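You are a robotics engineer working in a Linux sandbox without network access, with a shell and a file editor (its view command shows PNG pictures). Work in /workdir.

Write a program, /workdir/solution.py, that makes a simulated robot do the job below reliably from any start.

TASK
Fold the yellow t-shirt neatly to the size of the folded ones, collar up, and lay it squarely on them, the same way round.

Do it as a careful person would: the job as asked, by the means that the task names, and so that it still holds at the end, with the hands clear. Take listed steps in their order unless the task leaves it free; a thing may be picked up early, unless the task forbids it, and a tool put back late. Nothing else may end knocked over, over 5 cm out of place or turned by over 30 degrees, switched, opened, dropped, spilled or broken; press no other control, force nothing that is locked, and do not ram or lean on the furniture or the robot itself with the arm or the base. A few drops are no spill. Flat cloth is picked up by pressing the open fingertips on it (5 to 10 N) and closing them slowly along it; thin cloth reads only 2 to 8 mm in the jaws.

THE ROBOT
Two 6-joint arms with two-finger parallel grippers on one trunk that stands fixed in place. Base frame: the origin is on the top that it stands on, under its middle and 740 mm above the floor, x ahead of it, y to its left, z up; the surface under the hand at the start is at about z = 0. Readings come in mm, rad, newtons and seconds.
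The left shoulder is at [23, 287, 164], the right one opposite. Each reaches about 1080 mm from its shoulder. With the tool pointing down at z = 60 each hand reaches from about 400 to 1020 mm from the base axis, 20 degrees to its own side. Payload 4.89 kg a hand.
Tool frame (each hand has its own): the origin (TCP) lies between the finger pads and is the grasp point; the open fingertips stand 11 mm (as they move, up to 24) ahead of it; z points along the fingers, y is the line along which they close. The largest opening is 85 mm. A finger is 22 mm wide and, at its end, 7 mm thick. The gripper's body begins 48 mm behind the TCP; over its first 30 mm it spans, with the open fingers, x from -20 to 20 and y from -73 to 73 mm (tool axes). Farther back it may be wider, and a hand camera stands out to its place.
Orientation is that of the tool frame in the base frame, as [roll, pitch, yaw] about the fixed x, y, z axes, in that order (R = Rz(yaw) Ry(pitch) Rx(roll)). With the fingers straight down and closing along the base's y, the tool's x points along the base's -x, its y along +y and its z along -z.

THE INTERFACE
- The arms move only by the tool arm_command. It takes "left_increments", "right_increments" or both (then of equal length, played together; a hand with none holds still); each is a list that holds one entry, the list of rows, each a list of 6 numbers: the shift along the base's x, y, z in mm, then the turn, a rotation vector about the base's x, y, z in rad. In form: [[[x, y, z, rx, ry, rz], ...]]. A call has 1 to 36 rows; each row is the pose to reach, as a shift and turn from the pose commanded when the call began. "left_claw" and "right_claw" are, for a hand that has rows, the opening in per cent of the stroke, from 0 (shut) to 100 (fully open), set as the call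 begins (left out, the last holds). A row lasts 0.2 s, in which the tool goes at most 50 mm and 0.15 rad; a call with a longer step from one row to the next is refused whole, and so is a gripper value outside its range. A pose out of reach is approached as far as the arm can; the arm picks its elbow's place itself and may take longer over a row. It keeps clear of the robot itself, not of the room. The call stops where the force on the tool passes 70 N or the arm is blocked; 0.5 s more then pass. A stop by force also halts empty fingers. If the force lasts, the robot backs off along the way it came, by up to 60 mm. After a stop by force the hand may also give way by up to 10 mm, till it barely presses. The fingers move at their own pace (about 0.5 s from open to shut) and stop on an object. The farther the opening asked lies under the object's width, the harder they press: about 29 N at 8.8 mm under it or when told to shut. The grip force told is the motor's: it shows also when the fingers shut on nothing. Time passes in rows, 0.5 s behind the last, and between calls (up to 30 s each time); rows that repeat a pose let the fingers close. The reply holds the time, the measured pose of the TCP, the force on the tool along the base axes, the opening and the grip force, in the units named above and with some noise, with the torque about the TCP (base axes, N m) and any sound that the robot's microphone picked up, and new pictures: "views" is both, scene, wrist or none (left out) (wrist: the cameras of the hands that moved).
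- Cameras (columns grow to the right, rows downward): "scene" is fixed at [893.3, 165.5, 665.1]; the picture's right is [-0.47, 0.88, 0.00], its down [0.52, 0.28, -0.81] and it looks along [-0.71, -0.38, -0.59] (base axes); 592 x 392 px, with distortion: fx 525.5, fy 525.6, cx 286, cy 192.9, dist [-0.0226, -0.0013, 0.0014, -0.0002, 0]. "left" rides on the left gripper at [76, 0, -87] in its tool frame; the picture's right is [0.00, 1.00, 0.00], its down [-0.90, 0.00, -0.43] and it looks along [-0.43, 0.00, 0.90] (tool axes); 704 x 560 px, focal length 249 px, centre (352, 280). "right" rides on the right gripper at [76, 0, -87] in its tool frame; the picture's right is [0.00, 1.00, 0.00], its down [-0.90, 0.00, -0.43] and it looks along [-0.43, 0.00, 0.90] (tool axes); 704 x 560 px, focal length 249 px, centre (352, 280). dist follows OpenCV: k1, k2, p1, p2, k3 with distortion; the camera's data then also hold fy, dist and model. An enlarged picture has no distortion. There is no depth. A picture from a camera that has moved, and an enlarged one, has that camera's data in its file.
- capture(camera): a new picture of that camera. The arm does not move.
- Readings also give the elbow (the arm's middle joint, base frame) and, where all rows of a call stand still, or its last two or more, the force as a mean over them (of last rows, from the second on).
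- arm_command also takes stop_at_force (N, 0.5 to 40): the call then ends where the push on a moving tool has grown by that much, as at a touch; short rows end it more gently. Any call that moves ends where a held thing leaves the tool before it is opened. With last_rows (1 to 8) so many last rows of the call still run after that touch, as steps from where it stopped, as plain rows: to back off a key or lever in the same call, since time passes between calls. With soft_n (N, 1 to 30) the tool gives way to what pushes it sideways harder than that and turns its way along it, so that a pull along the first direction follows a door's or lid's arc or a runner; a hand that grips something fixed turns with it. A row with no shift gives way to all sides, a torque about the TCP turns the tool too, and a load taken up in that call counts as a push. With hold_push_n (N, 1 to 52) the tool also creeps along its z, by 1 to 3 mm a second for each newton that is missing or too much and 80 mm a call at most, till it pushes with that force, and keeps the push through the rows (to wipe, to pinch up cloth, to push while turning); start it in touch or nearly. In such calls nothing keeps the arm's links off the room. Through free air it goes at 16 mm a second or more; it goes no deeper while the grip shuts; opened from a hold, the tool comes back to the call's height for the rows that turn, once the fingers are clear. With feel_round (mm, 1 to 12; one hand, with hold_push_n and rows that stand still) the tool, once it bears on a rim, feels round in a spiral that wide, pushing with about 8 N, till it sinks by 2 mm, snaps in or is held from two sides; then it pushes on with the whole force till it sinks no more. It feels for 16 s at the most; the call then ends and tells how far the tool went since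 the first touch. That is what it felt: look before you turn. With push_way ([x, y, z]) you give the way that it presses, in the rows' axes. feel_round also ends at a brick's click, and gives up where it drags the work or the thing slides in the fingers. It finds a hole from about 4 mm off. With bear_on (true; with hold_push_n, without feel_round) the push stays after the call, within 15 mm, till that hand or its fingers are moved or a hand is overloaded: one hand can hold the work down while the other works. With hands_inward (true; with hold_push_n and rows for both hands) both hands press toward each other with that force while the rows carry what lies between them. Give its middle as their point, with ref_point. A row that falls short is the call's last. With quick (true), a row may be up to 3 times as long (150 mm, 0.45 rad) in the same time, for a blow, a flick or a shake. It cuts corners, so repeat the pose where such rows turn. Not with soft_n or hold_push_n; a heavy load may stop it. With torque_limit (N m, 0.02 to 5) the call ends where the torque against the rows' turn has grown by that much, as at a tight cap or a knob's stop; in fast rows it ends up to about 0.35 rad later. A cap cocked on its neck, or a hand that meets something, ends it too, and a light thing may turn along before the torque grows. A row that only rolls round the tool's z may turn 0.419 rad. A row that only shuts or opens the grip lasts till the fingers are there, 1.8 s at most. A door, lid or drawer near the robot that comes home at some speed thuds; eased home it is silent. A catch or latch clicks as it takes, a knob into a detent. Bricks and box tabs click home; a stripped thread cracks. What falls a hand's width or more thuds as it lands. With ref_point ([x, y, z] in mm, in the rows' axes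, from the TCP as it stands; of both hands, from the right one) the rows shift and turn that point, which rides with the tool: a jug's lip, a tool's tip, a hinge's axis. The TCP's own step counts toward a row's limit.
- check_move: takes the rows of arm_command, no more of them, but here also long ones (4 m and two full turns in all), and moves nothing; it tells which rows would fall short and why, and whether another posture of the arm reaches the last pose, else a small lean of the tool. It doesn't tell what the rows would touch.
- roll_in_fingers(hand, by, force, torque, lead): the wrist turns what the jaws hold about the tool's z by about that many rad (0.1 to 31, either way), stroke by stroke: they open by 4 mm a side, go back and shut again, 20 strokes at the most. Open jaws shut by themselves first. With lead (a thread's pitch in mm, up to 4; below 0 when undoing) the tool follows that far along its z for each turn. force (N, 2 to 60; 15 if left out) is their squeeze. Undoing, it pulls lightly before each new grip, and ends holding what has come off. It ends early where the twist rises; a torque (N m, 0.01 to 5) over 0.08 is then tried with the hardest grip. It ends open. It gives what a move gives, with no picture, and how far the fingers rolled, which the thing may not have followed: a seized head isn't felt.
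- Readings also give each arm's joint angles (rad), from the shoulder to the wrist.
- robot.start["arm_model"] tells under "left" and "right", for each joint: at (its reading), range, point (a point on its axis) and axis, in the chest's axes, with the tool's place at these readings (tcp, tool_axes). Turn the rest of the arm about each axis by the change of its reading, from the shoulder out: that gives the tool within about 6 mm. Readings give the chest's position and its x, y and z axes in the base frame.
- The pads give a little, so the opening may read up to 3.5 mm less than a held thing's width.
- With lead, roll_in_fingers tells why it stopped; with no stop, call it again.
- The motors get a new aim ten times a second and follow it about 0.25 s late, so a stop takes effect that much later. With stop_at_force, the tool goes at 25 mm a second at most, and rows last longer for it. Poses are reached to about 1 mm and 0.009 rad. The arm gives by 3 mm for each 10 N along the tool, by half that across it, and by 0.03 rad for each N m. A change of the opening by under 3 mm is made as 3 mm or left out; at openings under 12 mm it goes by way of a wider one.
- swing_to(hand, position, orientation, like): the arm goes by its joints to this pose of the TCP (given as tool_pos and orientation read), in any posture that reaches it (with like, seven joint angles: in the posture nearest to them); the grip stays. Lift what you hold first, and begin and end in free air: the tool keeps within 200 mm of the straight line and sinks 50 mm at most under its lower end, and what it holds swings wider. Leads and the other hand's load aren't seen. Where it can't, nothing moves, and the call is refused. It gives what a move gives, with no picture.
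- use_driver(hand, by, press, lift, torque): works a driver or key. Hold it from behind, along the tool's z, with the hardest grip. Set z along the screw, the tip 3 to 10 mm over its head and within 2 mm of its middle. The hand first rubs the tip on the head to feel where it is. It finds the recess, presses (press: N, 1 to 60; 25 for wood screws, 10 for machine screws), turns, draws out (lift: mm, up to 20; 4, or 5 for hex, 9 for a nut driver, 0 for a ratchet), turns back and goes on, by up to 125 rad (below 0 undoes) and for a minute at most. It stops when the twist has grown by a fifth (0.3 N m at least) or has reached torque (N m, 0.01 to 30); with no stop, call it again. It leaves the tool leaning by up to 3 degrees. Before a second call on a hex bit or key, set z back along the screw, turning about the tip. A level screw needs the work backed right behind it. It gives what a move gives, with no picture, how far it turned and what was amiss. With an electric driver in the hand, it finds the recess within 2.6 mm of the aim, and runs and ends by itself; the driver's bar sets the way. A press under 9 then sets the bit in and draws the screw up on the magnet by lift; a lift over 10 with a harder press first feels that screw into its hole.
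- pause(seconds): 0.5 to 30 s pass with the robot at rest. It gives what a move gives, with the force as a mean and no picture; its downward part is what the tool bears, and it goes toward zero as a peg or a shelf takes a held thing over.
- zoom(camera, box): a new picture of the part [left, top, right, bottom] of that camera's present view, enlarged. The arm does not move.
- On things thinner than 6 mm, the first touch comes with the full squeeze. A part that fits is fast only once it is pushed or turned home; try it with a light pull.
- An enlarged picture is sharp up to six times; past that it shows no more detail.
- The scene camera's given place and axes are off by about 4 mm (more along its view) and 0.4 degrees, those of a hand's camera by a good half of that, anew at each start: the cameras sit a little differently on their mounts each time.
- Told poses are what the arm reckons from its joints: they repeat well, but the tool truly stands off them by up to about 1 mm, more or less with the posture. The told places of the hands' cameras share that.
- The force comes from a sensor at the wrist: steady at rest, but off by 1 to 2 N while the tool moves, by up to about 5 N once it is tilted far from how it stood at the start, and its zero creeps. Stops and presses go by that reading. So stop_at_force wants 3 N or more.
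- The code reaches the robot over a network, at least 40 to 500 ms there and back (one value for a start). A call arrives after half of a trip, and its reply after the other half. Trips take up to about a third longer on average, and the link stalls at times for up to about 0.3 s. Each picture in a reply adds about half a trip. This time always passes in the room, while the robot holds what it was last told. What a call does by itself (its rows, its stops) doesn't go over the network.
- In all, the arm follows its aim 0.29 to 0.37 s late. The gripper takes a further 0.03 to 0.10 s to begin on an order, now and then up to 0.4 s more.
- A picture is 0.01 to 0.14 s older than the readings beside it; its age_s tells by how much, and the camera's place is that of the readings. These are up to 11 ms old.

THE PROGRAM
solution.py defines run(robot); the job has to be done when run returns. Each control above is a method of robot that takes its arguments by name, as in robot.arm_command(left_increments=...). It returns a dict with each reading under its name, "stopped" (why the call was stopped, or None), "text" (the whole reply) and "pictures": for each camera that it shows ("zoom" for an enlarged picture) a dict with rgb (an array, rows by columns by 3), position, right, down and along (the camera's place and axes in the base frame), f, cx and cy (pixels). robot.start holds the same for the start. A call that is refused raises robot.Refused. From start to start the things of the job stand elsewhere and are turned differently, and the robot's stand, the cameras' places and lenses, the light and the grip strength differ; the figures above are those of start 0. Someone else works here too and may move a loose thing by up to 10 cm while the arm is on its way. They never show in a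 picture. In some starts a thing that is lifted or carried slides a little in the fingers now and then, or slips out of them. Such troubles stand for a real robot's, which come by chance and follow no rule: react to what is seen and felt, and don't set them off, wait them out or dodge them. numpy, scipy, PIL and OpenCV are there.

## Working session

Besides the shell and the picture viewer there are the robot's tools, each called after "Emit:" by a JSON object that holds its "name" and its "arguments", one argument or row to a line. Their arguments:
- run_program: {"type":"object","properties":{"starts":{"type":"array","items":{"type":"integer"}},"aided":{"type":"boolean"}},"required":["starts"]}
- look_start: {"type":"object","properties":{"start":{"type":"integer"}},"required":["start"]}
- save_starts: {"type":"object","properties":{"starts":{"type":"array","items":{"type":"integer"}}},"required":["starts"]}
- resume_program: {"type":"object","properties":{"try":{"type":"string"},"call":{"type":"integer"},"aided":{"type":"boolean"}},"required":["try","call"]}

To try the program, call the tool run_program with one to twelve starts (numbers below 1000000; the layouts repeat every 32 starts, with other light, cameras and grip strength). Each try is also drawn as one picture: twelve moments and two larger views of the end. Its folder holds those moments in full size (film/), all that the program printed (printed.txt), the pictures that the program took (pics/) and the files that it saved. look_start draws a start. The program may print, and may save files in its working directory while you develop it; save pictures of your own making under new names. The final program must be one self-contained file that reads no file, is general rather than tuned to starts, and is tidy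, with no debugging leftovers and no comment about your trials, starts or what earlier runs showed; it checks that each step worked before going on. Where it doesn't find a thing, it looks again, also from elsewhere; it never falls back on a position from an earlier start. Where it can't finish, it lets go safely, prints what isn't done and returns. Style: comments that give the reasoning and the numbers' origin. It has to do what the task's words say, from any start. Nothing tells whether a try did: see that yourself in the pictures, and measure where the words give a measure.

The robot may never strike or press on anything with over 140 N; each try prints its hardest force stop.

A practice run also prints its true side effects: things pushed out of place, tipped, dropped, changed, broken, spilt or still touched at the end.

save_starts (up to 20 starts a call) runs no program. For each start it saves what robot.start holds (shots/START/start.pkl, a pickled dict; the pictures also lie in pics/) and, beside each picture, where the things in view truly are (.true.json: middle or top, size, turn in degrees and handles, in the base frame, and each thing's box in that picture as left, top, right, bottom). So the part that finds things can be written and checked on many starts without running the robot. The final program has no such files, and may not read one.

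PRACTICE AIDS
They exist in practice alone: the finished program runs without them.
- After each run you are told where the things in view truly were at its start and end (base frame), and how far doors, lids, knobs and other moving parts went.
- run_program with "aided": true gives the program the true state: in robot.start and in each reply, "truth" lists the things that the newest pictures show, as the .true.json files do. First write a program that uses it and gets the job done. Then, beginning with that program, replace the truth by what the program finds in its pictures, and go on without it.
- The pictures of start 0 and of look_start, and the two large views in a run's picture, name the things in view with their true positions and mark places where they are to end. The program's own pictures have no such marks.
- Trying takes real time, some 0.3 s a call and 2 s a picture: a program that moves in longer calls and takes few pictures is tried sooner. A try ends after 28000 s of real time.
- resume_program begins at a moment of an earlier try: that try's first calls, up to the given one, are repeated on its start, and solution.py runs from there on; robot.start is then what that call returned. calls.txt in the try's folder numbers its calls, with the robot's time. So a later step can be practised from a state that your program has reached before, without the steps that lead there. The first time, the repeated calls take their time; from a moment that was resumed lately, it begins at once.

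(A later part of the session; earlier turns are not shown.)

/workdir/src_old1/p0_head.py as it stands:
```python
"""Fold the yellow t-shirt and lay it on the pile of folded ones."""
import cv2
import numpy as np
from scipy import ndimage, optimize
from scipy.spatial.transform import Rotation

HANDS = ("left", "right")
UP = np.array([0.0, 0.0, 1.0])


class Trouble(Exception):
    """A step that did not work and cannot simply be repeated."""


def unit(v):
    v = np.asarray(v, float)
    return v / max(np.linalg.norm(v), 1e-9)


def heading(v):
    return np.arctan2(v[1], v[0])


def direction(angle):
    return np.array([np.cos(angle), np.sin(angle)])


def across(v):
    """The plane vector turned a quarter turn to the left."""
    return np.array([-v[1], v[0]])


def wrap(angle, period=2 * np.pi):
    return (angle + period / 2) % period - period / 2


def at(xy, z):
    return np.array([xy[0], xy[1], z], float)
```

View /workdir/tmp/a.png

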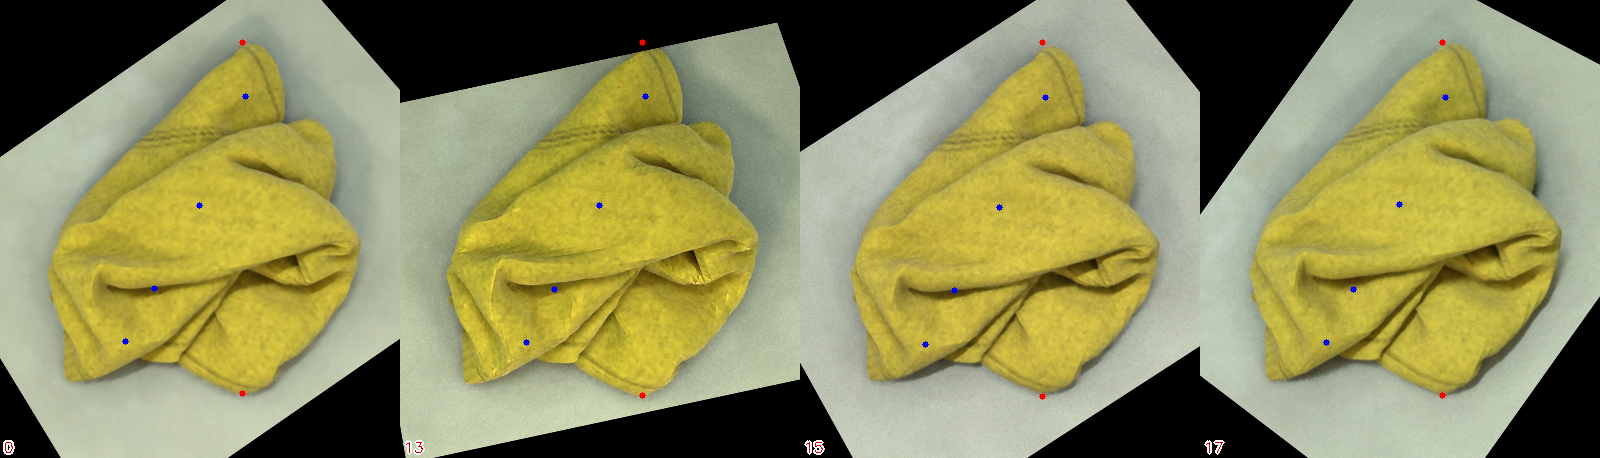

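```bash
cd /workdir && wc -l src/*.py dev/*.py && cat src/p0_head.py src/p1_arm.py
```

```text
    42 src/p0_head.py
   391 src/p1_arm.py
   222 src/p2_see.py
   117 src/p3_room.py
   436 src/p4_job.py
     9 dev/build.py
     5 dev/dbg.py
    42 dev/dev2.py
    25 dev/devlib.py
    13 dev/e2.py
    27 dev/e3.py
    38 dev/e4.py
   118 dev/e5.py
    17 dev/e6.py
    80 dev/fake.py
    29 dev/fake0.py
    21 dev/fake5.py
    43 dev/feas.py
    24 dev/feas2.py
    60 dev/feas3.py
     7 dev/guard.py
    39 dev/kin.py
    26 dev/layouts.py
    55 dev/lib0.py
     7 dev/m1.py
    14 dev/mont.py
     8 dev/ov2.py
    16 dev/overview.py
    18 dev/t_collar.py
    11 dev/t_fit.py
    13 dev/t_flat.py
    10 dev/t_heap.py
    20 dev/t_heap2.py
    14 dev/t_pile.py
    24 dev/t_probe.py
    13 dev/t_probe2.py
    16 dev/t_rim.py
     7 dev/t_room.py
     2 dev/tune.py
    32 dev/util.py
  2111 total
"""Fold the yellow t-shirt and lay it on the pile of folded ones."""
import itertools

import cv2
import numpy as np
from scipy import ndimage
from scipy.spatial.transform import Rotation

HANDS = ("left", "right")
UP = np.array([0.0, 0.0, 1.0])


class Trouble(Exception):
    """A step did not work; the shirt has to be put down and looked at afresh."""


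def unit(v):
    v = np.asarray(v, float)
    return v / max(np.linalg.norm(v), 1e-9)


def heading(v):
    return np.arctan2(v[1], v[0])


def direction(angle):
    return np.array([np.cos(angle), np.sin(angle)])


def across(v):
    """The plane vector turned a quarter turn to the left."""
    return np.array([-v[1], v[0]])


def wrap(angle, period=2 * np.pi):
    return (angle + period / 2) % period - period / 2


def at(xy, z):
    return np.array([xy[0], xy[1], z], float)


# ---------------------------------------------------------------- the arms

# Shut fingertips stand 24 mm ahead of the TCP. Every place in this program is that of the
# fingertips, so that the tool can lean without moving the cloth that it holds.
TIP = 24.0
FINGERS_DOWN = np.diag([-1.0, 1.0, -1.0])
# Link lengths and sideways offsets in mm, read off arm_model.
UPPER_ARM, FOREARM, WRIST_LINK, TOOL_LINK = 425.0, 392.0, 100.0, 242.0
SHOULDER_OFFSET, ELBOW_OFFSET, WRIST_OFFSET = 138.0, 7.0, 134.0
# The robot's own mast as balls (x, y, z, radius): foot, bracket, and the pole that leans back.
MAST = np.array([[0, 0, 20, 55], [58, 0, 105, 35], [0, 0, 105, 42], [-60, 0, 105, 42]]
                + [[-0.215 * (z - 110), 0, z, 34] for z in range(150, 800, 45)], float)
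CLEARANCE = 12.0  # kept between a link and anything else, on top of the rounded-up radii
LEAST_GAP = 5.0  # what will do in a tight spot
# The robot itself stops short of its own shoulder and of the other arm by so much more.
OWN_MARGIN, OTHER_MARGIN = 32.0, 12.0
LEANS = np.array([[0.0, 0.0]] + [np.radians(size) * direction(turn)
                                 for size in (8, 16, 24, 32, 40, 50, 62)
                                 for turn in np.arange(12) * np.pi / 6])


def tool_axes(yaw, leans):
    """Tool frames for fingers down, turned by yaw and then leant by level rotation vectors."""
    leans = np.atleast_2d(leans)
    lean = Rotation.from_rotvec(np.c_[leans, np.zeros(len(leans))])
    return (lean * Rotation.from_rotvec(yaw * UP)).as_matrix() @ FINGERS_DOWN


class Arm:
    """The links of one arm as a chain of balls, for any number of tool poses at once."""

    # Link, the places of its balls along it, and their radius (housings rounded up).
    LINKS = (("base", (0, 0.5), 70), ("shoulder", (0, 0.5, 1), 63),
             ("upper", (0.15, 0.3, 0.45, 0.6, 0.75, 0.9), 52), ("elbow", (0, 0.5, 1), 62),
             ("fore", (0.15, 0.3, 0.45, 0.6, 0.75, 0.9), 46), ("wrist1", (0, 0.5, 1), 46),
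             ("wrist2", (0, 0.5), 46), ("tool", (0, 0.33, 0.67, 1), 44),
             ("camera", (1,), 28), ("jaws", (0, 1), 30), ("fingers", (0, 1), 20))
    NAMES = np.array([name for name, places, _ in LINKS for _ in places])
    RADII = np.array([radius for _, places, radius in LINKS for _ in places], float)
    ROOT = np.isin(NAMES, ("base", "shoulder", "upper"))
    HAND = np.isin(NAMES, ("tool", "camera", "jaws", "fingers"))

    def __init__(self, hand, start):
        self.mirror = 1.0 if hand == "right" else -1.0
        self.base = np.array(start["arm_model"][hand]["point"][0]) + start["chest position"]

    def balls(self, tip, axes):
        """Ball centres for each pose, and how far (mm) the pose is inside the arm's range."""
        z = axes[:, :, 2]
        tcp = tip - TIP * z
        wrist3 = tcp - TOOL_LINK * z
        out = wrist3 - self.base
        radius = np.hypot(out[:, 0], out[:, 1])
        swing = np.arctan2(out[:, 1], out[:, 0]) - self.mirror * np.arcsin(
            WRIST_OFFSET / np.maximum(radius, WRIST_OFFSET))
        ahead = np.stack([np.cos(swing), np.sin(swing), 0 * swing], 1)
        inward = self.mirror * np.cross(UP, ahead)
        link = self.mirror * np.cross(z, inward)
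        link /= np.maximum(np.linalg.norm(link, axis=1, keepdims=True), 1e-6)
        wrist2 = wrist3 - WRIST_LINK * link
        wrist1 = wrist2 - (WRIST_OFFSET - ELBOW_OFFSET) * inward
        far, high = ((wrist1 - self.base) * ahead).sum(1), wrist1[:, 2] - self.base[2]
        span = np.maximum(np.hypot(far, high), 1.0)
        rise = np.arctan2(high, far) + np.arccos(np.clip(
            (UPPER_ARM ** 2 + span ** 2 - FOREARM ** 2) / (2 * UPPER_ARM * span), -1, 1))
        elbow = self.base + UPPER_ARM * (np.cos(rise)[:, None] * ahead + np.sin(rise)[:, None] * UP)
        base = np.broadcast_to(self.base, tcp.shape)
        jaw, finger = 42 * axes[:, :, 1], 14 * axes[:, :, 1]
        ends = {"base": (base - 130 * UP, base), "shoulder": (base, base + 150 * inward),
                "upper": (base + SHOULDER_OFFSET * inward, elbow + SHOULDER_OFFSET * inward),
                "elbow": (elbow + 150 * inward, elbow), "fore": (elbow, wrist1),
                "wrist1": (wrist1 - 15 * inward, wrist2), "wrist2": (wrist2 - 15 * link, wrist3),
                "tool": (wrist3 - 15 * z, tcp - 100 * z),
                "camera": (tcp, tcp + 76 * axes[:, :, 0] - 92 * z),
                "jaws": (tcp - 55 * z - jaw, tcp - 55 * z + jaw),
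                "fingers": (tcp - finger, tcp + finger)}
        centres = np.stack([ends[name][0] + place * (ends[name][1] - ends[name][0])
                            for name, places, _ in self.LINKS for place in places], 1)
        # The last joint turns 175 degrees either way from where the camera faces the wrist.
        twist = np.arccos(np.clip(-(axes[:, :, 0] * link).sum(1), -1, 1))
        room = np.min([UPPER_ARM + FOREARM - span, span - 130, radius - WRIST_OFFSET - 25,
                       300 * (np.radians(168) - twist)], 0)
        return centres, room

    def clearance(self, tip, axes, walls, others):
        """Least gap (mm) of each pose to the walls, the table, the mast, itself and other balls."""
        centres, room = self.balls(tip, axes)
        moving = centres[:, self.NAMES != "base"]
        radii = self.RADII[self.NAMES != "base", None]
        gaps = [room, (moving[:, :, :2] - radii - walls[0]).min((1, 2)),
                (walls[1] - radii - moving[:, :, :2]).min((1, 2))]
        raised = ~np.isin(self.NAMES, ("base", "fingers"))
        gaps.append((centres[:, raised, 2] - self.RADII[raised]).min(1))
        for balls, keep in ((MAST, 0), (others, OTHER_MARGIN)):
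            if balls is not None:
                gaps.append(ball_gap(centres, self.RADII, balls[None, :, :3], balls[:, 3]) - keep)
        for outer, inner, keep in ((self.HAND | (self.NAMES == "wrist2"), self.ROOT, OWN_MARGIN),
                                   (self.HAND, self.NAMES == "fore", 0)):
            gaps.append(ball_gap(centres[:, outer], self.RADII[outer],
                                 centres[:, inner], self.RADII[inner]) - keep)
        return np.min(gaps, 0)


def ball_gap(a, radii_a, b, radii_b):
    """Least gap between two sets of balls, for each pose."""
    squares = (a * a).sum(2)[:, :, None] + (b * b).sum(2)[:, None] - 2 * a @ b.transpose(0, 2, 1)
    return (np.sqrt(np.maximum(squares, 0)) - radii_a[:, None] - radii_b).min((1, 2))


class Pose:
    """Where the fingertips are to be. Unless a lean is given, the planner picks the one nearest to
    the wish that clears the room; "level" keeps both fingertips at one height, as a pinch needs."""

    def __init__(self, tip, yaw, lean=None, wish=(0.0, 0.0)):
        self.tip, self.yaw, self.lean = np.asarray(tip, float), float(yaw), lean
        self.wish = np.asarray(wish, float)

    def leans(self):
        if self.lean is None:
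            return np.r_[[self.wish], LEANS]
        if isinstance(self.lean, str):
            return np.radians(np.arange(-40, 41, 4))[:, None] * across(direction(self.yaw))
        return np.atleast_2d(self.lean)

    def leaning(self, lean):
        """The pose with its lean settled. The corner of a leaning fingertip stands lower."""
        lift = 9 * np.sin(np.linalg.norm(lean)) if isinstance(self.lean, str) else 0
        return Pose(self.tip + lift * UP, self.yaw, lean, self.wish)

    def axes(self):
        return tool_axes(self.yaw, self.lean)[0]


def parked(hand):
    """Ahead of the hand's own shoulder, high enough to be out of the other hand's way."""
    return Pose((450, 340 if hand == "left" else -340, 330), 0)


def between(a, b, k, together):
    """The poses a share k of the way from a to b. Hands that carry something together swing
    round each other as they turn."""
    tips = {hand: a[hand].tip + k * (b[hand].tip - a[hand].tip) for hand in a}
    if together:
        turn = (b["left"].yaw - a["left"].yaw) * UP
        first, last = (ends["left"].tip - ends["right"].tip for ends in (a, b))
        half = (Rotation.from_rotvec(k * turn).apply((1 - k) * first)
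                + Rotation.from_rotvec((k - 1) * turn).apply(k * last)) / 2
        middle = (tips["left"] + tips["right"]) / 2
        tips = {"left": middle + half, "right": middle - half}
    return {hand: Pose(tips[hand], a[hand].yaw + k * (b[hand].yaw - a[hand].yaw),
                       wish=a[hand].wish + k * (b[hand].wish - a[hand].wish)) for hand in a}


def crossed(ways):
    """Whether the left hand ever gets more than 25 degrees round to the right of the right one."""
    return len(ways) == 2 and any(unit(a.tip - b.tip)[1] < -0.42
                                  for a, b in zip(ways["left"], ways["right"]))


class Plan:
    """Ways with their leans chosen and points put between, and the least gap (mm) along them."""

    def __init__(self, ways, given, gap):
        self.ways, self.given, self.gap = ways, given, gap
        strain = max(np.linalg.norm(p.lean - p.wish) for way in ways.values() for p in way[1:])
        self.cost = strain + 0.1 * max(CLEARANCE + 4 - gap, 0)

    def part(self, first, last=None):
        """The stretch that leads to the given points number `first` to `last`, counted from 0."""
        begin, end = self.given[first], self.given[-1 if last is None else last + 1]
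        return {hand: way[begin + 1:end + 1] for hand, way in self.ways.items()}


class Planner:
    """Chooses the tool's lean along a way so that no link meets a wall or the other arm."""

    def __init__(self, start, walls):
        self.arms = {hand: Arm(hand, start) for hand in HANDS}
        self.walls, self.known = walls, {}

    def balls(self, hand, pose):
        centres, _ = self.arms[hand].balls(pose.tip[None], pose.axes()[None])
        return np.c_[centres[0], Arm.RADII]

    def gaps(self, hand, pose, others=None):
        leans = pose.leans()
        tips = np.tile(pose.tip, (len(leans), 1))
        return self.arms[hand].clearance(tips, tool_axes(pose.yaw, leans), self.walls, others)

    def _lean_along(self, hand, poses, others):
        """Dynamic programming over the way: little lean, changing slowly, always clear."""
        total, last, back, gaps = None, None, [], []
        for pose, balls in zip(poses, others):
            leans = pose.leans()
            gaps.append(self.gaps(hand, pose, balls))
            cost = np.linalg.norm(leans - pose.wish, axis=1)
            cost += 0.3 * np.maximum(CLEARANCE + 6 - gaps[-1], 0)
            if total is None:
                total = cost
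            else:
                step = total + 8 * (((leans - pose.wish)[:, None] - last) ** 2).sum(2)
                back.append(step.argmin(1))
                total = cost + step.min(1)
            last = leans - pose.wish
        picks = [int(total.argmin())]
        for table in reversed(back):
            picks.insert(0, int(table[picks[0]]))
        chosen = [p.leaning(p.leans()[i]) for p, i in zip(poses, picks)]
        return chosen, [g[i] for g, i in zip(gaps, picks)]

    def _postures(self, hand, pose):
        """The easiest postures for a pose rounded to 16 mm and 15 degrees: costs and balls."""
        cell, turn = np.round(pose.tip / 16), round(pose.yaw / (np.pi / 12)) % 12
        key = (hand, *cell, turn, pose.lean is None)
            leans = Pose(pose.tip, turn * np.pi / 12, pose.lean).leans()
            axes = np.concatenate([tool_axes(t * np.pi / 12, leans) for t in (turn, turn + 12)])
            tips = np.tile(16 * cell, (len(axes), 1))
            gaps = self.arms[hand].clearance(tips, axes, self.walls, None)
            costs = np.tile(np.linalg.norm(leans, axis=1), 2) + 0.05 * np.maximum(20 - gaps, 0)
            best = np.argsort(costs)[:24]
            self.known[key] = costs[best], self.arms[hand].balls(tips[best], axes[best])[0]

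    def awkwardness(self, options, limit):
        """A quick guess at the cost of the best of these two-handed ways, about the lean in rad
        that it needs, for sifting many places. Anything past the limit counts as the limit."""
        for ways in options:
            worst = 0.0
            for left, right in zip(ways["left"][::-1], ways["right"][::-1]):
                costs, balls = self._postures("right", right)
                least = limit
                for cost, own in zip(*self._postures("left", left)):
                    if max(cost, costs[0], worst) >= least:
                        break
                    gaps = ball_gap(balls, Arm.RADII, own[None], Arm.RADII) - OTHER_MARGIN
                    least = min(least, (np.maximum(cost, costs) + 0.05 * np.maximum(20 - gaps, 0)).min())
                worst = max(worst, least)
                if worst >= limit:
                    break
            limit = worst
        return limit

    def plan(self, ways, together=()):
        """ways: for each hand a list of poses, all of one length, or one pose for a hand at rest.
        together: the numbers of the points to which both hands carry something."""
        moving = [hand for hand in ways if len(ways[hand]) > 1]
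        dense, given = {hand: [ways[hand][0]] for hand in moving}, [0]
        for i in range(len(ways[moving[0]]) - 1):
            a, b = ({hand: ways[hand][i + step] for hand in moving} for step in (0, 1))
            # Steps short enough not to jump an obstacle, or the gap in the last joint's range.
            count = int(np.ceil(max(max(np.linalg.norm(b[h].tip - a[h].tip) / 95,
                                        abs(b[h].yaw - a[h].yaw) / 0.36, 1) for h in moving)))
            for poses in [between(a, b, k / count, i in together) for k in range(1, count)] + [b]:
                for hand in moving:
                    dense[hand].append(poses[hand])
            given.append(given[-1] + count)
        length = len(dense[moving[0]])
        balls = {hand: [None] * length for hand in HANDS}
        for hand in set(ways) - set(moving):
            balls[hand] = [self.balls(hand, ways[hand][0])] * length
        chosen, gaps = {}, {}
        # With two hands on the move, each gives way to the other in turn.
        for turn, hand in enumerate(moving * (2 if len(moving) > 1 else 1)):
            other = HANDS[1 - HANDS.index(hand)]
            chosen[hand], gaps[hand] = self._lean_along(hand, dense[hand], balls[other])
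            balls[hand] = [self.balls(hand, pose) for pose in chosen[hand]]
            if turn == 1 and min(min(g) for g in gaps.values()) >= CLEARANCE + 6:
                break
        # A way may begin in a tight spot, as long as it gets no tighter.
        least = min(min(g[1:]) + max(CLEARANCE - g[0], 0) for g in gaps.values())
        return Plan(chosen, given, least)


class Hands:
    """Moves the arms along planned ways and keeps the newest readings."""

    def __init__(self, robot, walls):
        self.robot, self.reply = robot, robot.start
        self.planner = Planner(robot.start, walls)
        self.yaw = {hand: 0.0 for hand in HANDS}

    def pose(self, hand):
        axes = Rotation.from_euler("xyz", self.reply[hand + "_orientation"]).as_matrix()
        z = axes[:, 2]
        pivot = np.cross(-UP, z)
        lean = unit(pivot) * np.arctan2(np.linalg.norm(pivot), -z[2])
        y = Rotation.from_rotvec(-lean).apply(axes[:, 1])
        self.yaw[hand] += wrap(heading(y) - np.pi / 2 - self.yaw[hand])
        return Pose(self.reply[hand + "_tool_pos"] + TIP * z, self.yaw[hand], lean[:2], lean[:2])

    def holds(self, hand):
        """Shut on nothing the jaws read 0.0 mm, on cloth 0.8 to 9 mm."""
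        return 0.3 < self.reply[hand + "_opening"] < 16

    def plan(self, ways, together=()):
        return self.planner.plan({h: [self.pose(h)] + list(ways.get(h, [])) for h in HANDS}, together)

    def best_plan(self, options, together=()):
        """The easiest of these ways, with each gripper either way round; None if none is clear."""
        tries = []
        for ways in options:
            turned = {hand: self._either_way(hand, way) for hand, way in ways.items()}
            for picks in itertools.product(*turned.values()):
                tries.append((sum(guess for guess, _ in picks), dict(zip(ways, (w for _, w in picks)))))
        best = None
        for _, ways in sorted(tries, key=lambda entry: entry[0])[:6]:
            plan = self.plan(ways, together)
            if plan.gap >= LEAST_GAP and (best is None or plan.cost < best.cost):
                best = plan
            if best and best.cost < 0.45:
                break
        return best

    def _either_way(self, hand, way):
        """The way with the gripper turned by each half turn that its last joint allows."""
        middle, found = (-0.5 if hand == "left" else 0.5), []
        for turn in np.pi * np.arange(-3, 4):
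            twist = max(abs(p.yaw + turn - middle) for p in way)
            if twist < 3.3:
                poses = [Pose(p.tip, p.yaw + turn, p.lean, p.wish) for p in way]
                gap = min(self.planner.gaps(hand, p).max() for p in poses)
                if gap >= LEAST_GAP:
                    found.append((twist + 0.1 * max(20 - gap, 0), poses))
        return found

    def command(self, rows, opening=None, **options):
        for hand in rows:
            options[hand + "_increments"] = [np.asarray(rows[hand]).tolist()]
            if opening is not None:
                options[hand + "_claw"] = min(opening / 0.85, 100.0)
        self.reply = self.robot.arm_command(**options)
        return self.reply["stopped"]

    def move(self, ways, step=48.0, opening=None, **options):
        """Follow the ways at `step` mm a row. Returns why the robot stopped short, or None."""
        plan = self.plan(ways)
        if plan.gap < LEAST_GAP - 4:
            raise Trouble("the arms have no room for a move")
        chosen = plan.ways
        track = {hand: [] for hand in chosen}
        for i in range(1, len(next(iter(chosen.values())))):
            legs = {}
            for hand, poses in chosen.items():
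                a, b = poses[i - 1], poses[i]
                turn = Rotation.from_matrix(b.axes() @ a.axes().T).as_rotvec()
                legs[hand] = a, b.tip - a.tip, turn
            count = int(np.ceil(max(max(np.linalg.norm(shift) / step, np.linalg.norm(turn) / 0.14,
                                        (np.linalg.norm(shift) + TIP * np.linalg.norm(turn)) / 49, 1)
                                    for _, shift, turn in legs.values())))
            for hand, (a, shift, turn) in legs.items():
                for k in np.arange(1, count + 1) / count:
                    axes = Rotation.from_rotvec(k * turn).as_matrix() @ a.axes()
                    track[hand].append((a.tip + k * shift - TIP * axes[:, 2], axes))
        origin = {hand: (p[0].tip - TIP * p[0].axes()[:, 2], p[0].axes()) for hand, p in chosen.items()}
        for first in range(0, len(next(iter(track.values()))), 36):
            rows = {}
            for hand in track:
                part, (tcp0, axes0) = track[hand][first:first + 36], origin[hand]
                rows[hand] = [np.r_[tcp - tcp0, Rotation.from_matrix(axes @ axes0.T).as_rotvec()]
                              for tcp, axes in part]
                origin[hand] = part[-1]
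            stopped = self.command(rows, opening, **options)
            if stopped:
                return stopped
        self.yaw.update({hand: poses[-1].yaw for hand, poses in chosen.items()})
        return None

    def travel(self, goals):
        """Take empty hands up from the table and to poses: both at once, or else one by one."""
        ups = {}
        for hand in goals:
            pose = self.pose(hand)
            ups[hand] = Pose(at(pose.tip, max(pose.tip[2], min(pose.tip[2] + 110, 200))), pose.yaw)
        ways = {hand: [ups[hand], goals[hand]] for hand in goals}
        if all(np.linalg.norm(self.pose(hand).tip - goals[hand].tip) < 5 for hand in goals):
            return
        if self.plan(ways).gap >= LEAST_GAP:
            stopped = self.move(ways, opening=40)
        else:
            stopped = self.move({hand: [pose] for hand, pose in ups.items()}, opening=40)
            order = sorted(goals, key=lambda hand: -self.plan({hand: [parked(hand)]}).gap)
            for hand, pose in [(hand, parked(hand)) for hand in order] + list(goals.items()):
                stopped = stopped or self.move({hand: [pose]})
        if stopped:
            raise Trouble(f"a move went wrong: {stopped}")

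    def stay(self, hands, rows=1, opening=None, **options):
        return self.command({hand: np.zeros((rows, 6)) for hand in hands}, opening, **options)
```

```bash
cd /workdir && cat src/p2_see.py src/p3_room.py
```

```text
# ---------------------------------------------------------------- seeing

CELL = 2.0  # mm for each pixel of a top view
CORNER = np.array([-120.0, -900.0])  # the top view covers all of the table that a hand can reach
GRID = CORNER + CELL * np.stack(np.meshgrid(np.arange(460), np.arange(900), indexing="ij"), -1)


def project(picture, points):
    """Pixels of points in the base frame; NaN for those that the camera cannot show."""
    rays = np.asarray(points, float) - picture["position"]
    depth = rays @ picture["along"]
    depth = np.where(depth > 1, depth, np.nan)
    x, y = rays @ picture["right"] / depth, rays @ picture["down"] / depth
    if picture.get("dist") is not None:
        k1, k2, p1, p2, k3 = picture["dist"]
        r2 = np.where(x * x + y * y < 1.5, x * x + y * y, np.nan)
        gain = 1 + r2 * (k1 + r2 * (k2 + r2 * k3))
        x, y = (x * gain + 2 * p1 * x * y + p2 * (r2 + 2 * x * x),
                y * gain + 2 * p2 * x * y + p1 * (r2 + 2 * y * y))
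    return np.stack([picture["cx"] + picture["f"] * x,
                     picture["cy"] + picture.get("fy", picture["f"]) * y], -1)


def top_view(picture, height, rows=None):
    """The picture's first rows as seen straight from above, true to scale at this height, and
    where that view is valid."""
    pixels = project(picture, np.concatenate([GRID, np.full(GRID.shape[:2] + (1,), height)], -1))
    pixels = np.nan_to_num(pixels, nan=-9.0).astype(np.float32)
    rgb = cv2.GaussianBlur(np.asarray(picture["rgb"], np.float32)[:rows], (0, 0), 0.7)
    seen = (pixels >= 0).all(-1) & (pixels <= np.array(rgb.shape[1::-1]) - 1).all(-1)
    return cv2.remap(rgb, pixels[..., 0], pixels[..., 1], cv2.INTER_LINEAR), seen


def sample(image, points):
    cells = (np.asarray(points, float) - CORNER) / CELL
    flat = ndimage.map_coordinates(image, cells.reshape(-1, 2).T, order=1, mode="nearest")
    return flat.reshape(cells.shape[:-1])


def largest(mask):
    labels, count = ndimage.label(ndimage.binary_opening(mask))
    if not count:
        return np.zeros_like(mask)
    return ndimage.binary_fill_holes(labels == np.bincount(labels[labels > 0]).argmax())


def yellow(rgb):
    """The shirt has under half as much blue as green; table tops have 0.65 and more, and
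    brown wood is told apart by its red."""
    red, green, blue = np.moveaxis(rgb, -1, 0)
    return (blue < 0.55 * (green + 3)) & (green > 15) & (red < 1.45 * green) & (red > 0.8 * green)


def teal(rgb):
    """The folded shirt on top has hardly any red; the robot's blue caps have 0.6 of their green."""
    red, green, blue = np.moveaxis(rgb, -1, 0)
    return (red < 0.45 * green) & (green > 0.65 * blue) & (green > 10)


def printed(rgb):
    """The red and the blue of the print, which is on the shirt's front only."""
    red, green, blue = np.moveaxis(rgb, -1, 0)
    return (red > 1.8 * green + 5) | (blue > 1.3 * red + 5)


def find_rim(views, axis, sign, beyond):
    """Where the table ends along an axis, or None: the nearest straight line farther out than
    `beyond` along which the pale top turns dark."""
    dark = looked = 0
    for rgb, seen in views:
        light = rgb.sum(-1)
        pale = seen & (rgb.min(-1) > 0.55 * rgb.max(-1))
        inner = ndimage.binary_erosion(pale, iterations=2)
        valid = seen & np.roll(inner, 5 * sign, axis) & np.roll(inner, 9 * sign, axis)
        valid &= ~ndimage.binary_dilation(seen & (rgb.min(-1) < 0.3 * rgb.max(-1)), iterations=2)
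        darkest = ndimage.minimum_filter1d(light, 3, axis)
        dark += (valid & (darkest < 0.72 * np.roll(light, 5 * sign, axis))).sum(1 - axis)
        looked += valid.sum(1 - axis)
    places = CORNER[axis] + CELL * np.arange(len(dark))
    found = places[(dark > 0.7 * looked) & (dark * CELL > 80) & (sign * places > beyond)]
    return sign * (sign * found).min() if len(found) else None


class Frame:
    """A place and direction on the table: v runs along `down`, u across it."""

    def __init__(self, origin, angle):
        self.origin, self.angle = np.asarray(origin, float), float(angle)
        self.down = direction(angle)
        self.side = across(self.down)

    def place(self, uv):
        return self.origin + np.asarray(uv, float) @ np.array([self.side, self.down])

    def local(self, xy):
        return (np.asarray(xy, float) - self.origin) @ np.array([self.side, self.down]).T


class Shape:
    """A silhouette on the table."""

    def __init__(self, mask, rgb):
        self.mask = mask
        self.print_area = (printed(rgb) & (ndimage.distance_transform_edt(mask) > 3)).sum() * CELL ** 2
        self.area = mask.sum() * CELL ** 2
        self.points = GRID[mask]
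        self.centre = self.points.mean(0)
        contours, _ = cv2.findContours(mask.astype(np.uint8), cv2.RETR_EXTERNAL, cv2.CHAIN_APPROX_NONE)
        self.outline = CORNER + CELL * max(contours, key=len)[:, 0, ::-1]
        inside, outside = ndimage.distance_transform_edt(mask), ndimage.distance_transform_edt(~mask)
        self.depth = ndimage.gaussian_filter(CELL * np.where(mask, inside - 0.5, 0.5 - outside), 0.8)

    def outward(self, points):
        """The outline's outward normal at or near these points."""
        slope = np.stack([sample(self.depth, points - step) - sample(self.depth, points + step)
                          for step in 4 * np.eye(2)], -1)
        return slope / np.maximum(np.linalg.norm(slope, axis=-1, keepdims=True), 1e-6)

    def farthest(self, way):
        """The tip of the outline in a direction."""
        reach = self.outline @ unit(way)
        return self.outline[reach > reach.max() - 1.5].mean(0)

    def nearest(self, point):
        """The outline's nearest point, and its inward normal averaged over a finger's width."""
        spot = self.outline[np.linalg.norm(self.outline - point, axis=1).argmin()]
        around = self.outline[np.linalg.norm(self.outline - spot, axis=1) < 15]
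        return spot, -unit(self.outward(around).mean(0))

    def ends(self, frame, u=None, v=None):
        """Where the shape begins and ends on the line at this u, or at this v, in a frame."""
        local = frame.local(self.outline)
        axis, place = (0, u) if v is None else (1, v)
        hits = local[np.abs(local[:, axis] - place) < 2.5, 1 - axis]
        if not len(hits):
            raise Trouble("the shirt does not lie where it should")
        return np.array([hits.min(), hits.max()])


# Half the outline of the shirt lying flat, in mm: u across, v down from the neck points. It runs
# from the back of the neck over the shoulder, round the sleeve and down the side to the hem.
HALF_PATTERN = np.array([[0, 15], [20, 13], [38, 7], [51, 0], [62, 9], [142, 48], [246, 124],
                         [186, 203], [152, 187], [153, 405], [0, 405]], float)
PATTERN = np.r_[HALF_PATTERN, HALF_PATTERN[-2::-1] * (-1, 1)]


def spaced(line, step):
    """Points at even steps along a line, and the normals to its right."""
    run = np.r_[0, np.cumsum(np.linalg.norm(np.diff(line, axis=0), axis=1))]
    marks = np.arange(step / 2, run[-1], step)
    points, ahead, behind = (np.stack([np.interp(marks + d, run, c) for c in line.T], 1)
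                             for d in (0, 3, -3))
    along = ahead - behind
    return points, -across(along.T).T / np.linalg.norm(along, axis=1, keepdims=True)


EDGE_STEP = 7.0
EDGE, EDGE_NORMALS = spaced(PATTERN, EDGE_STEP)
# Any fold makes a straight edge too, so the straight sides and the hem count for less.
EDGE_WEIGHTS = np.where(EDGE[:, 1] > 230, 0.5, 1.0)


class Fit:
    """The pattern laid over a silhouette, and the parts of its edge that the outline follows."""

    def __init__(self, shape, frame):
        self.shape = shape
        for tolerance in (8.0, 5.0, 4.0, 4.0):
            self.frame = frame
            points = frame.place(EDGE)
            depth, outward = sample(shape.depth, points), shape.outward(points)
            facing = (outward * (frame.place(EDGE_NORMALS) - frame.origin)).sum(1)
            self.match = np.exp(-(depth / tolerance) ** 2) * (facing > 0.85)
            # One Gauss-Newton step for shift and turn; the small diagonal holds what nothing fixes.
            centre = frame.place((0, 150))
            jacobian = np.c_[outward, (across((points - centre).T).T * outward).sum(1) / 200]
            weighted = jacobian.T * self.match
            step = np.linalg.solve(weighted @ jacobian + 0.5 * np.eye(3), weighted @ depth)
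            angle = frame.angle + step[2] / 200
            frame = Frame(centre + step[:2] - 150 * direction(angle), angle)
        pattern = PATTERN.astype(np.float32)
        spots = self.frame.local(shape.points[::25])
        self.outside = shape.area * np.mean(
            [cv2.pointPolygonTest(pattern, tuple(spot), True) < -10 for spot in spots])
        self.score = EDGE_STEP * (self.match * EDGE_WEIGHTS).sum() - self.outside / 150

    def follows(self, uv, within):
        """The share of the pattern's edge near a point that is found in the outline."""
        return self.match[np.linalg.norm(EDGE - uv, axis=1) < within].mean()


def fit_shirt(shape):
    """The best place for the pattern. Each pair of edge points that face the same way votes."""
    rim = shape.outline[::3]
    rim_normals, peaks = shape.outward(rim), []
    for angle in np.radians(np.arange(0, 360, 3)):
        frame = Frame((0, 0), angle)
        i, k = np.nonzero(frame.place(EDGE_NORMALS) @ rim_normals.T > 0.96)
        cells = ((rim[k] - frame.place(EDGE[i] - (0, 150)) - shape.centre) / 5 + 50).astype(int)
        near = ((cells >= 0) & (cells < 100)).all(1)
        votes = np.bincount(cells[near] @ (100, 1), EDGE_WEIGHTS[i][near], 10000).reshape(100, 100)
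        votes = cv2.GaussianBlur(votes, (0, 0), 0.8)
        cell = np.array(np.unravel_index(votes.argmax(), votes.shape))
        peaks.append((votes.max(), shape.centre + 5 * (cell - 49.5) - 150 * frame.down, angle))
    peaks.sort(key=lambda peak: -peak[0])
    return max((Fit(shape, Frame(*peak[1:])) for peak in peaks[:30]), key=lambda fit: fit.score)


def on_neck(shape, frame):
    """The frame moved so that the neckline, with its two points, lies where the pattern has it."""
    local = frame.local(shape.outline)
    us, best = np.arange(-68, 69, 2.0), (np.inf, 0, 0)
    tops = np.array([local[np.abs(local[:, 0] - u) < 1.5, 1].min(initial=999)
                     for u in np.arange(-108, 109, 2.0)])
    for first in range(41):
        offsets = tops[first:first + len(us)] - np.interp(np.abs(us), *HALF_PATTERN[:6].T)
        slant = np.polyval(np.polyfit(us, offsets, 1), us)
        best = min(best, ((offsets - slant).std(), 2 * first - 40, offsets.mean()))
    misfit, u, v = best
    return Frame(frame.place((u, v)), frame.angle), misfit


# ---------------------------------------------------------------- the room

PILE_TOP = 42.0  # two folded shirts of 21 mm
CLEAR_ROWS = 312  # below this row a hand camera sees its own fingers
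LOOK_BOX = [162, 10, 542, CLEAR_ROWS]  # from LOOK_HEIGHT it shows 650 by 700 mm of the table
LOOK_HEIGHT, LOOK_LEAN, CAMERA_BEHIND = 500.0, (0.0, 0.1), 64.0
POSTS = np.array([[0, 0, 65], [60, 420, 85], [60, -420, 85]])  # the mast's and the arms' feet


class Pile:
    """The top folded shirt. Its frame begins at the collar end and runs to the folded edge."""

    def __init__(self, shape):
        self.centre, size, angle = cv2.minAreaRect(shape.outline.astype(np.float32))
        self.centre = np.array(self.centre)
        # The colour test loses about 3 mm all round, where the edge curves into shadow.
        self.width, self.length = min(size) + 6, max(size) + 6
        angle = np.radians(angle) + np.pi / 2 * (size[1] > size[0])
        # Of the collar end only the two neck points reach the rectangle.
        v = (shape.points - self.centre) @ direction(angle)
        angle += np.pi * ((v > max(size) / 2 - 14).sum() < (v < 14 - max(size) / 2).sum())
        self.frame = Frame(self.centre - self.length / 2 * direction(angle), angle)

    def distance(self, points):
        local = np.abs(self.frame.local(points) - (0, self.length / 2))
        return (local - (self.width / 2, self.length / 2)).max(-1)


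class Room:
    """The table's bounds (least and greatest x, y), the walls, and the pile."""

    def __init__(self, start):
        # Until a rim is seen, only the room that the robot itself takes up counts as free.
        self.table = np.array([[-220.0, -520.0], [650.0, 520.0]])
        self.walls = self.table.copy()
        self.pile = None
        self.measure([start["pictures"][hand] for hand in HANDS])

    def measure(self, pictures, open_ends=False):
        """Find the rims. With open_ends the pictures cover both ends, so no rim means none near."""
        views = [top_view(picture, 0, CLEAR_ROWS) for picture in pictures]
        front = find_rim(views, 0, 1, 300)
        if front:
            self.table[1, 0] = front
            # The hands start as far out as 650 mm, so a nearer rim can have no wall behind it.
            self.walls[1, 0] = front if front > 650 else 2000
        views = [(rgb, seen & (GRID[..., 0] < self.table[1, 0] - 6)) for rgb, seen in views]
        for end, sign in enumerate((-1, 1)):
            side = find_rim(views, 1, sign, 480)
            if side or open_ends:
                self.table[end, 1] = self.walls[end, 1] = side or 900 * sign

    def free(self, points):
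        """How far (mm) each point is inside the free part of the table."""
        posts = np.linalg.norm(points[:, None] - POSTS[:, :2], axis=2) - POSTS[:, 2]
        return np.min([(points - self.table[0]).min(1), (self.table[1] - points).min(1),
                       posts.min(1), self.pile.distance(points) - 20], 0)

    def places(self, outline, angles, overlap=0.0):
        """Frames in which an outline lies on free table, well out from the robot."""
        rim, _ = spaced(np.r_[outline, outline[:1]], 20)
        for angle in angles:
            turned = Frame((0, 0), angle).place(np.r_[rim, outline])
            x = min(self.table[1, 0] - 6 - turned[:, 0].max(), 400 - turned[:, 0].mean())
            for y in np.arange(-300, 301, 25) - turned[:, 1].mean():
                if self.free(turned + (x, y)).min() >= -overlap:
                    yield Frame((x, y), angle)


class Eyes:
    """Takes pictures from straight above, with the other hand out of the way."""

    def __init__(self, hands, room):
        self.hands, self.room = hands, room

    @staticmethod
    def over(xy):
        return Pose((xy[0] + CAMERA_BEHIND, xy[1], LOOK_HEIGHT), 0, wish=LOOK_LEAN)

    def search(self, colour):
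        """Roughly where the largest patch of a colour is, looking from several places."""
        for x, spread in ((370, 230), (300, 380), (420, 130)):
            self.hands.travel({"left": self.over((x, spread)), "right": self.over((x, -spread))})
            pictures = [self.hands.robot.capture(camera=hand)["pictures"][hand] for hand in HANDS]
            self.room.measure(pictures, open_ends=True)
            self.hands.planner.known.clear()
            views = [top_view(picture, 25, CLEAR_ROWS) for picture in pictures]
            mask = max((largest(colour(rgb) & seen & self._on_table()) for rgb, seen in views), key=np.sum)
            if mask.sum() * CELL ** 2 > 8000:
                return GRID[mask].mean(0)
        raise Trouble("a shirt is nowhere to be seen")

    def _on_table(self):
        return ((GRID > self.room.table[0]) & (GRID < self.room.table[1] + 30)).all(-1)

    def look(self, centre, colour, height):
        """The whole silhouette of the thing of this colour, expected near centre."""
        for _ in range(4):
            if centre is None:
                centre = self.search(colour)
            hand, other = HANDS if centre[1] > 0 else HANDS[::-1]
            self.hands.travel({hand: self.over(centre), other: parked(other)})
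            picture = self.hands.robot.zoom(camera=hand, box=LOOK_BOX)["pictures"]["zoom"]
            rgb, seen = top_view(picture, height)
            mask = largest(colour(rgb) & seen & self._on_table())
            if mask.sum() * CELL ** 2 < 8000:
                centre = None
                continue
            shape = Shape(mask, rgb)
            cut_off = (ndimage.binary_dilation(mask, iterations=2) & ~seen).any()
            # Seen aslant, a raised edge would seem to lie farther out than it does.
            if not cut_off and np.linalg.norm(shape.centre - centre) < 110:
                return shape
            centre = (shape.outline.min(0) + shape.outline.max(0)) / 2
        raise Trouble("a shirt cannot be seen whole")
```

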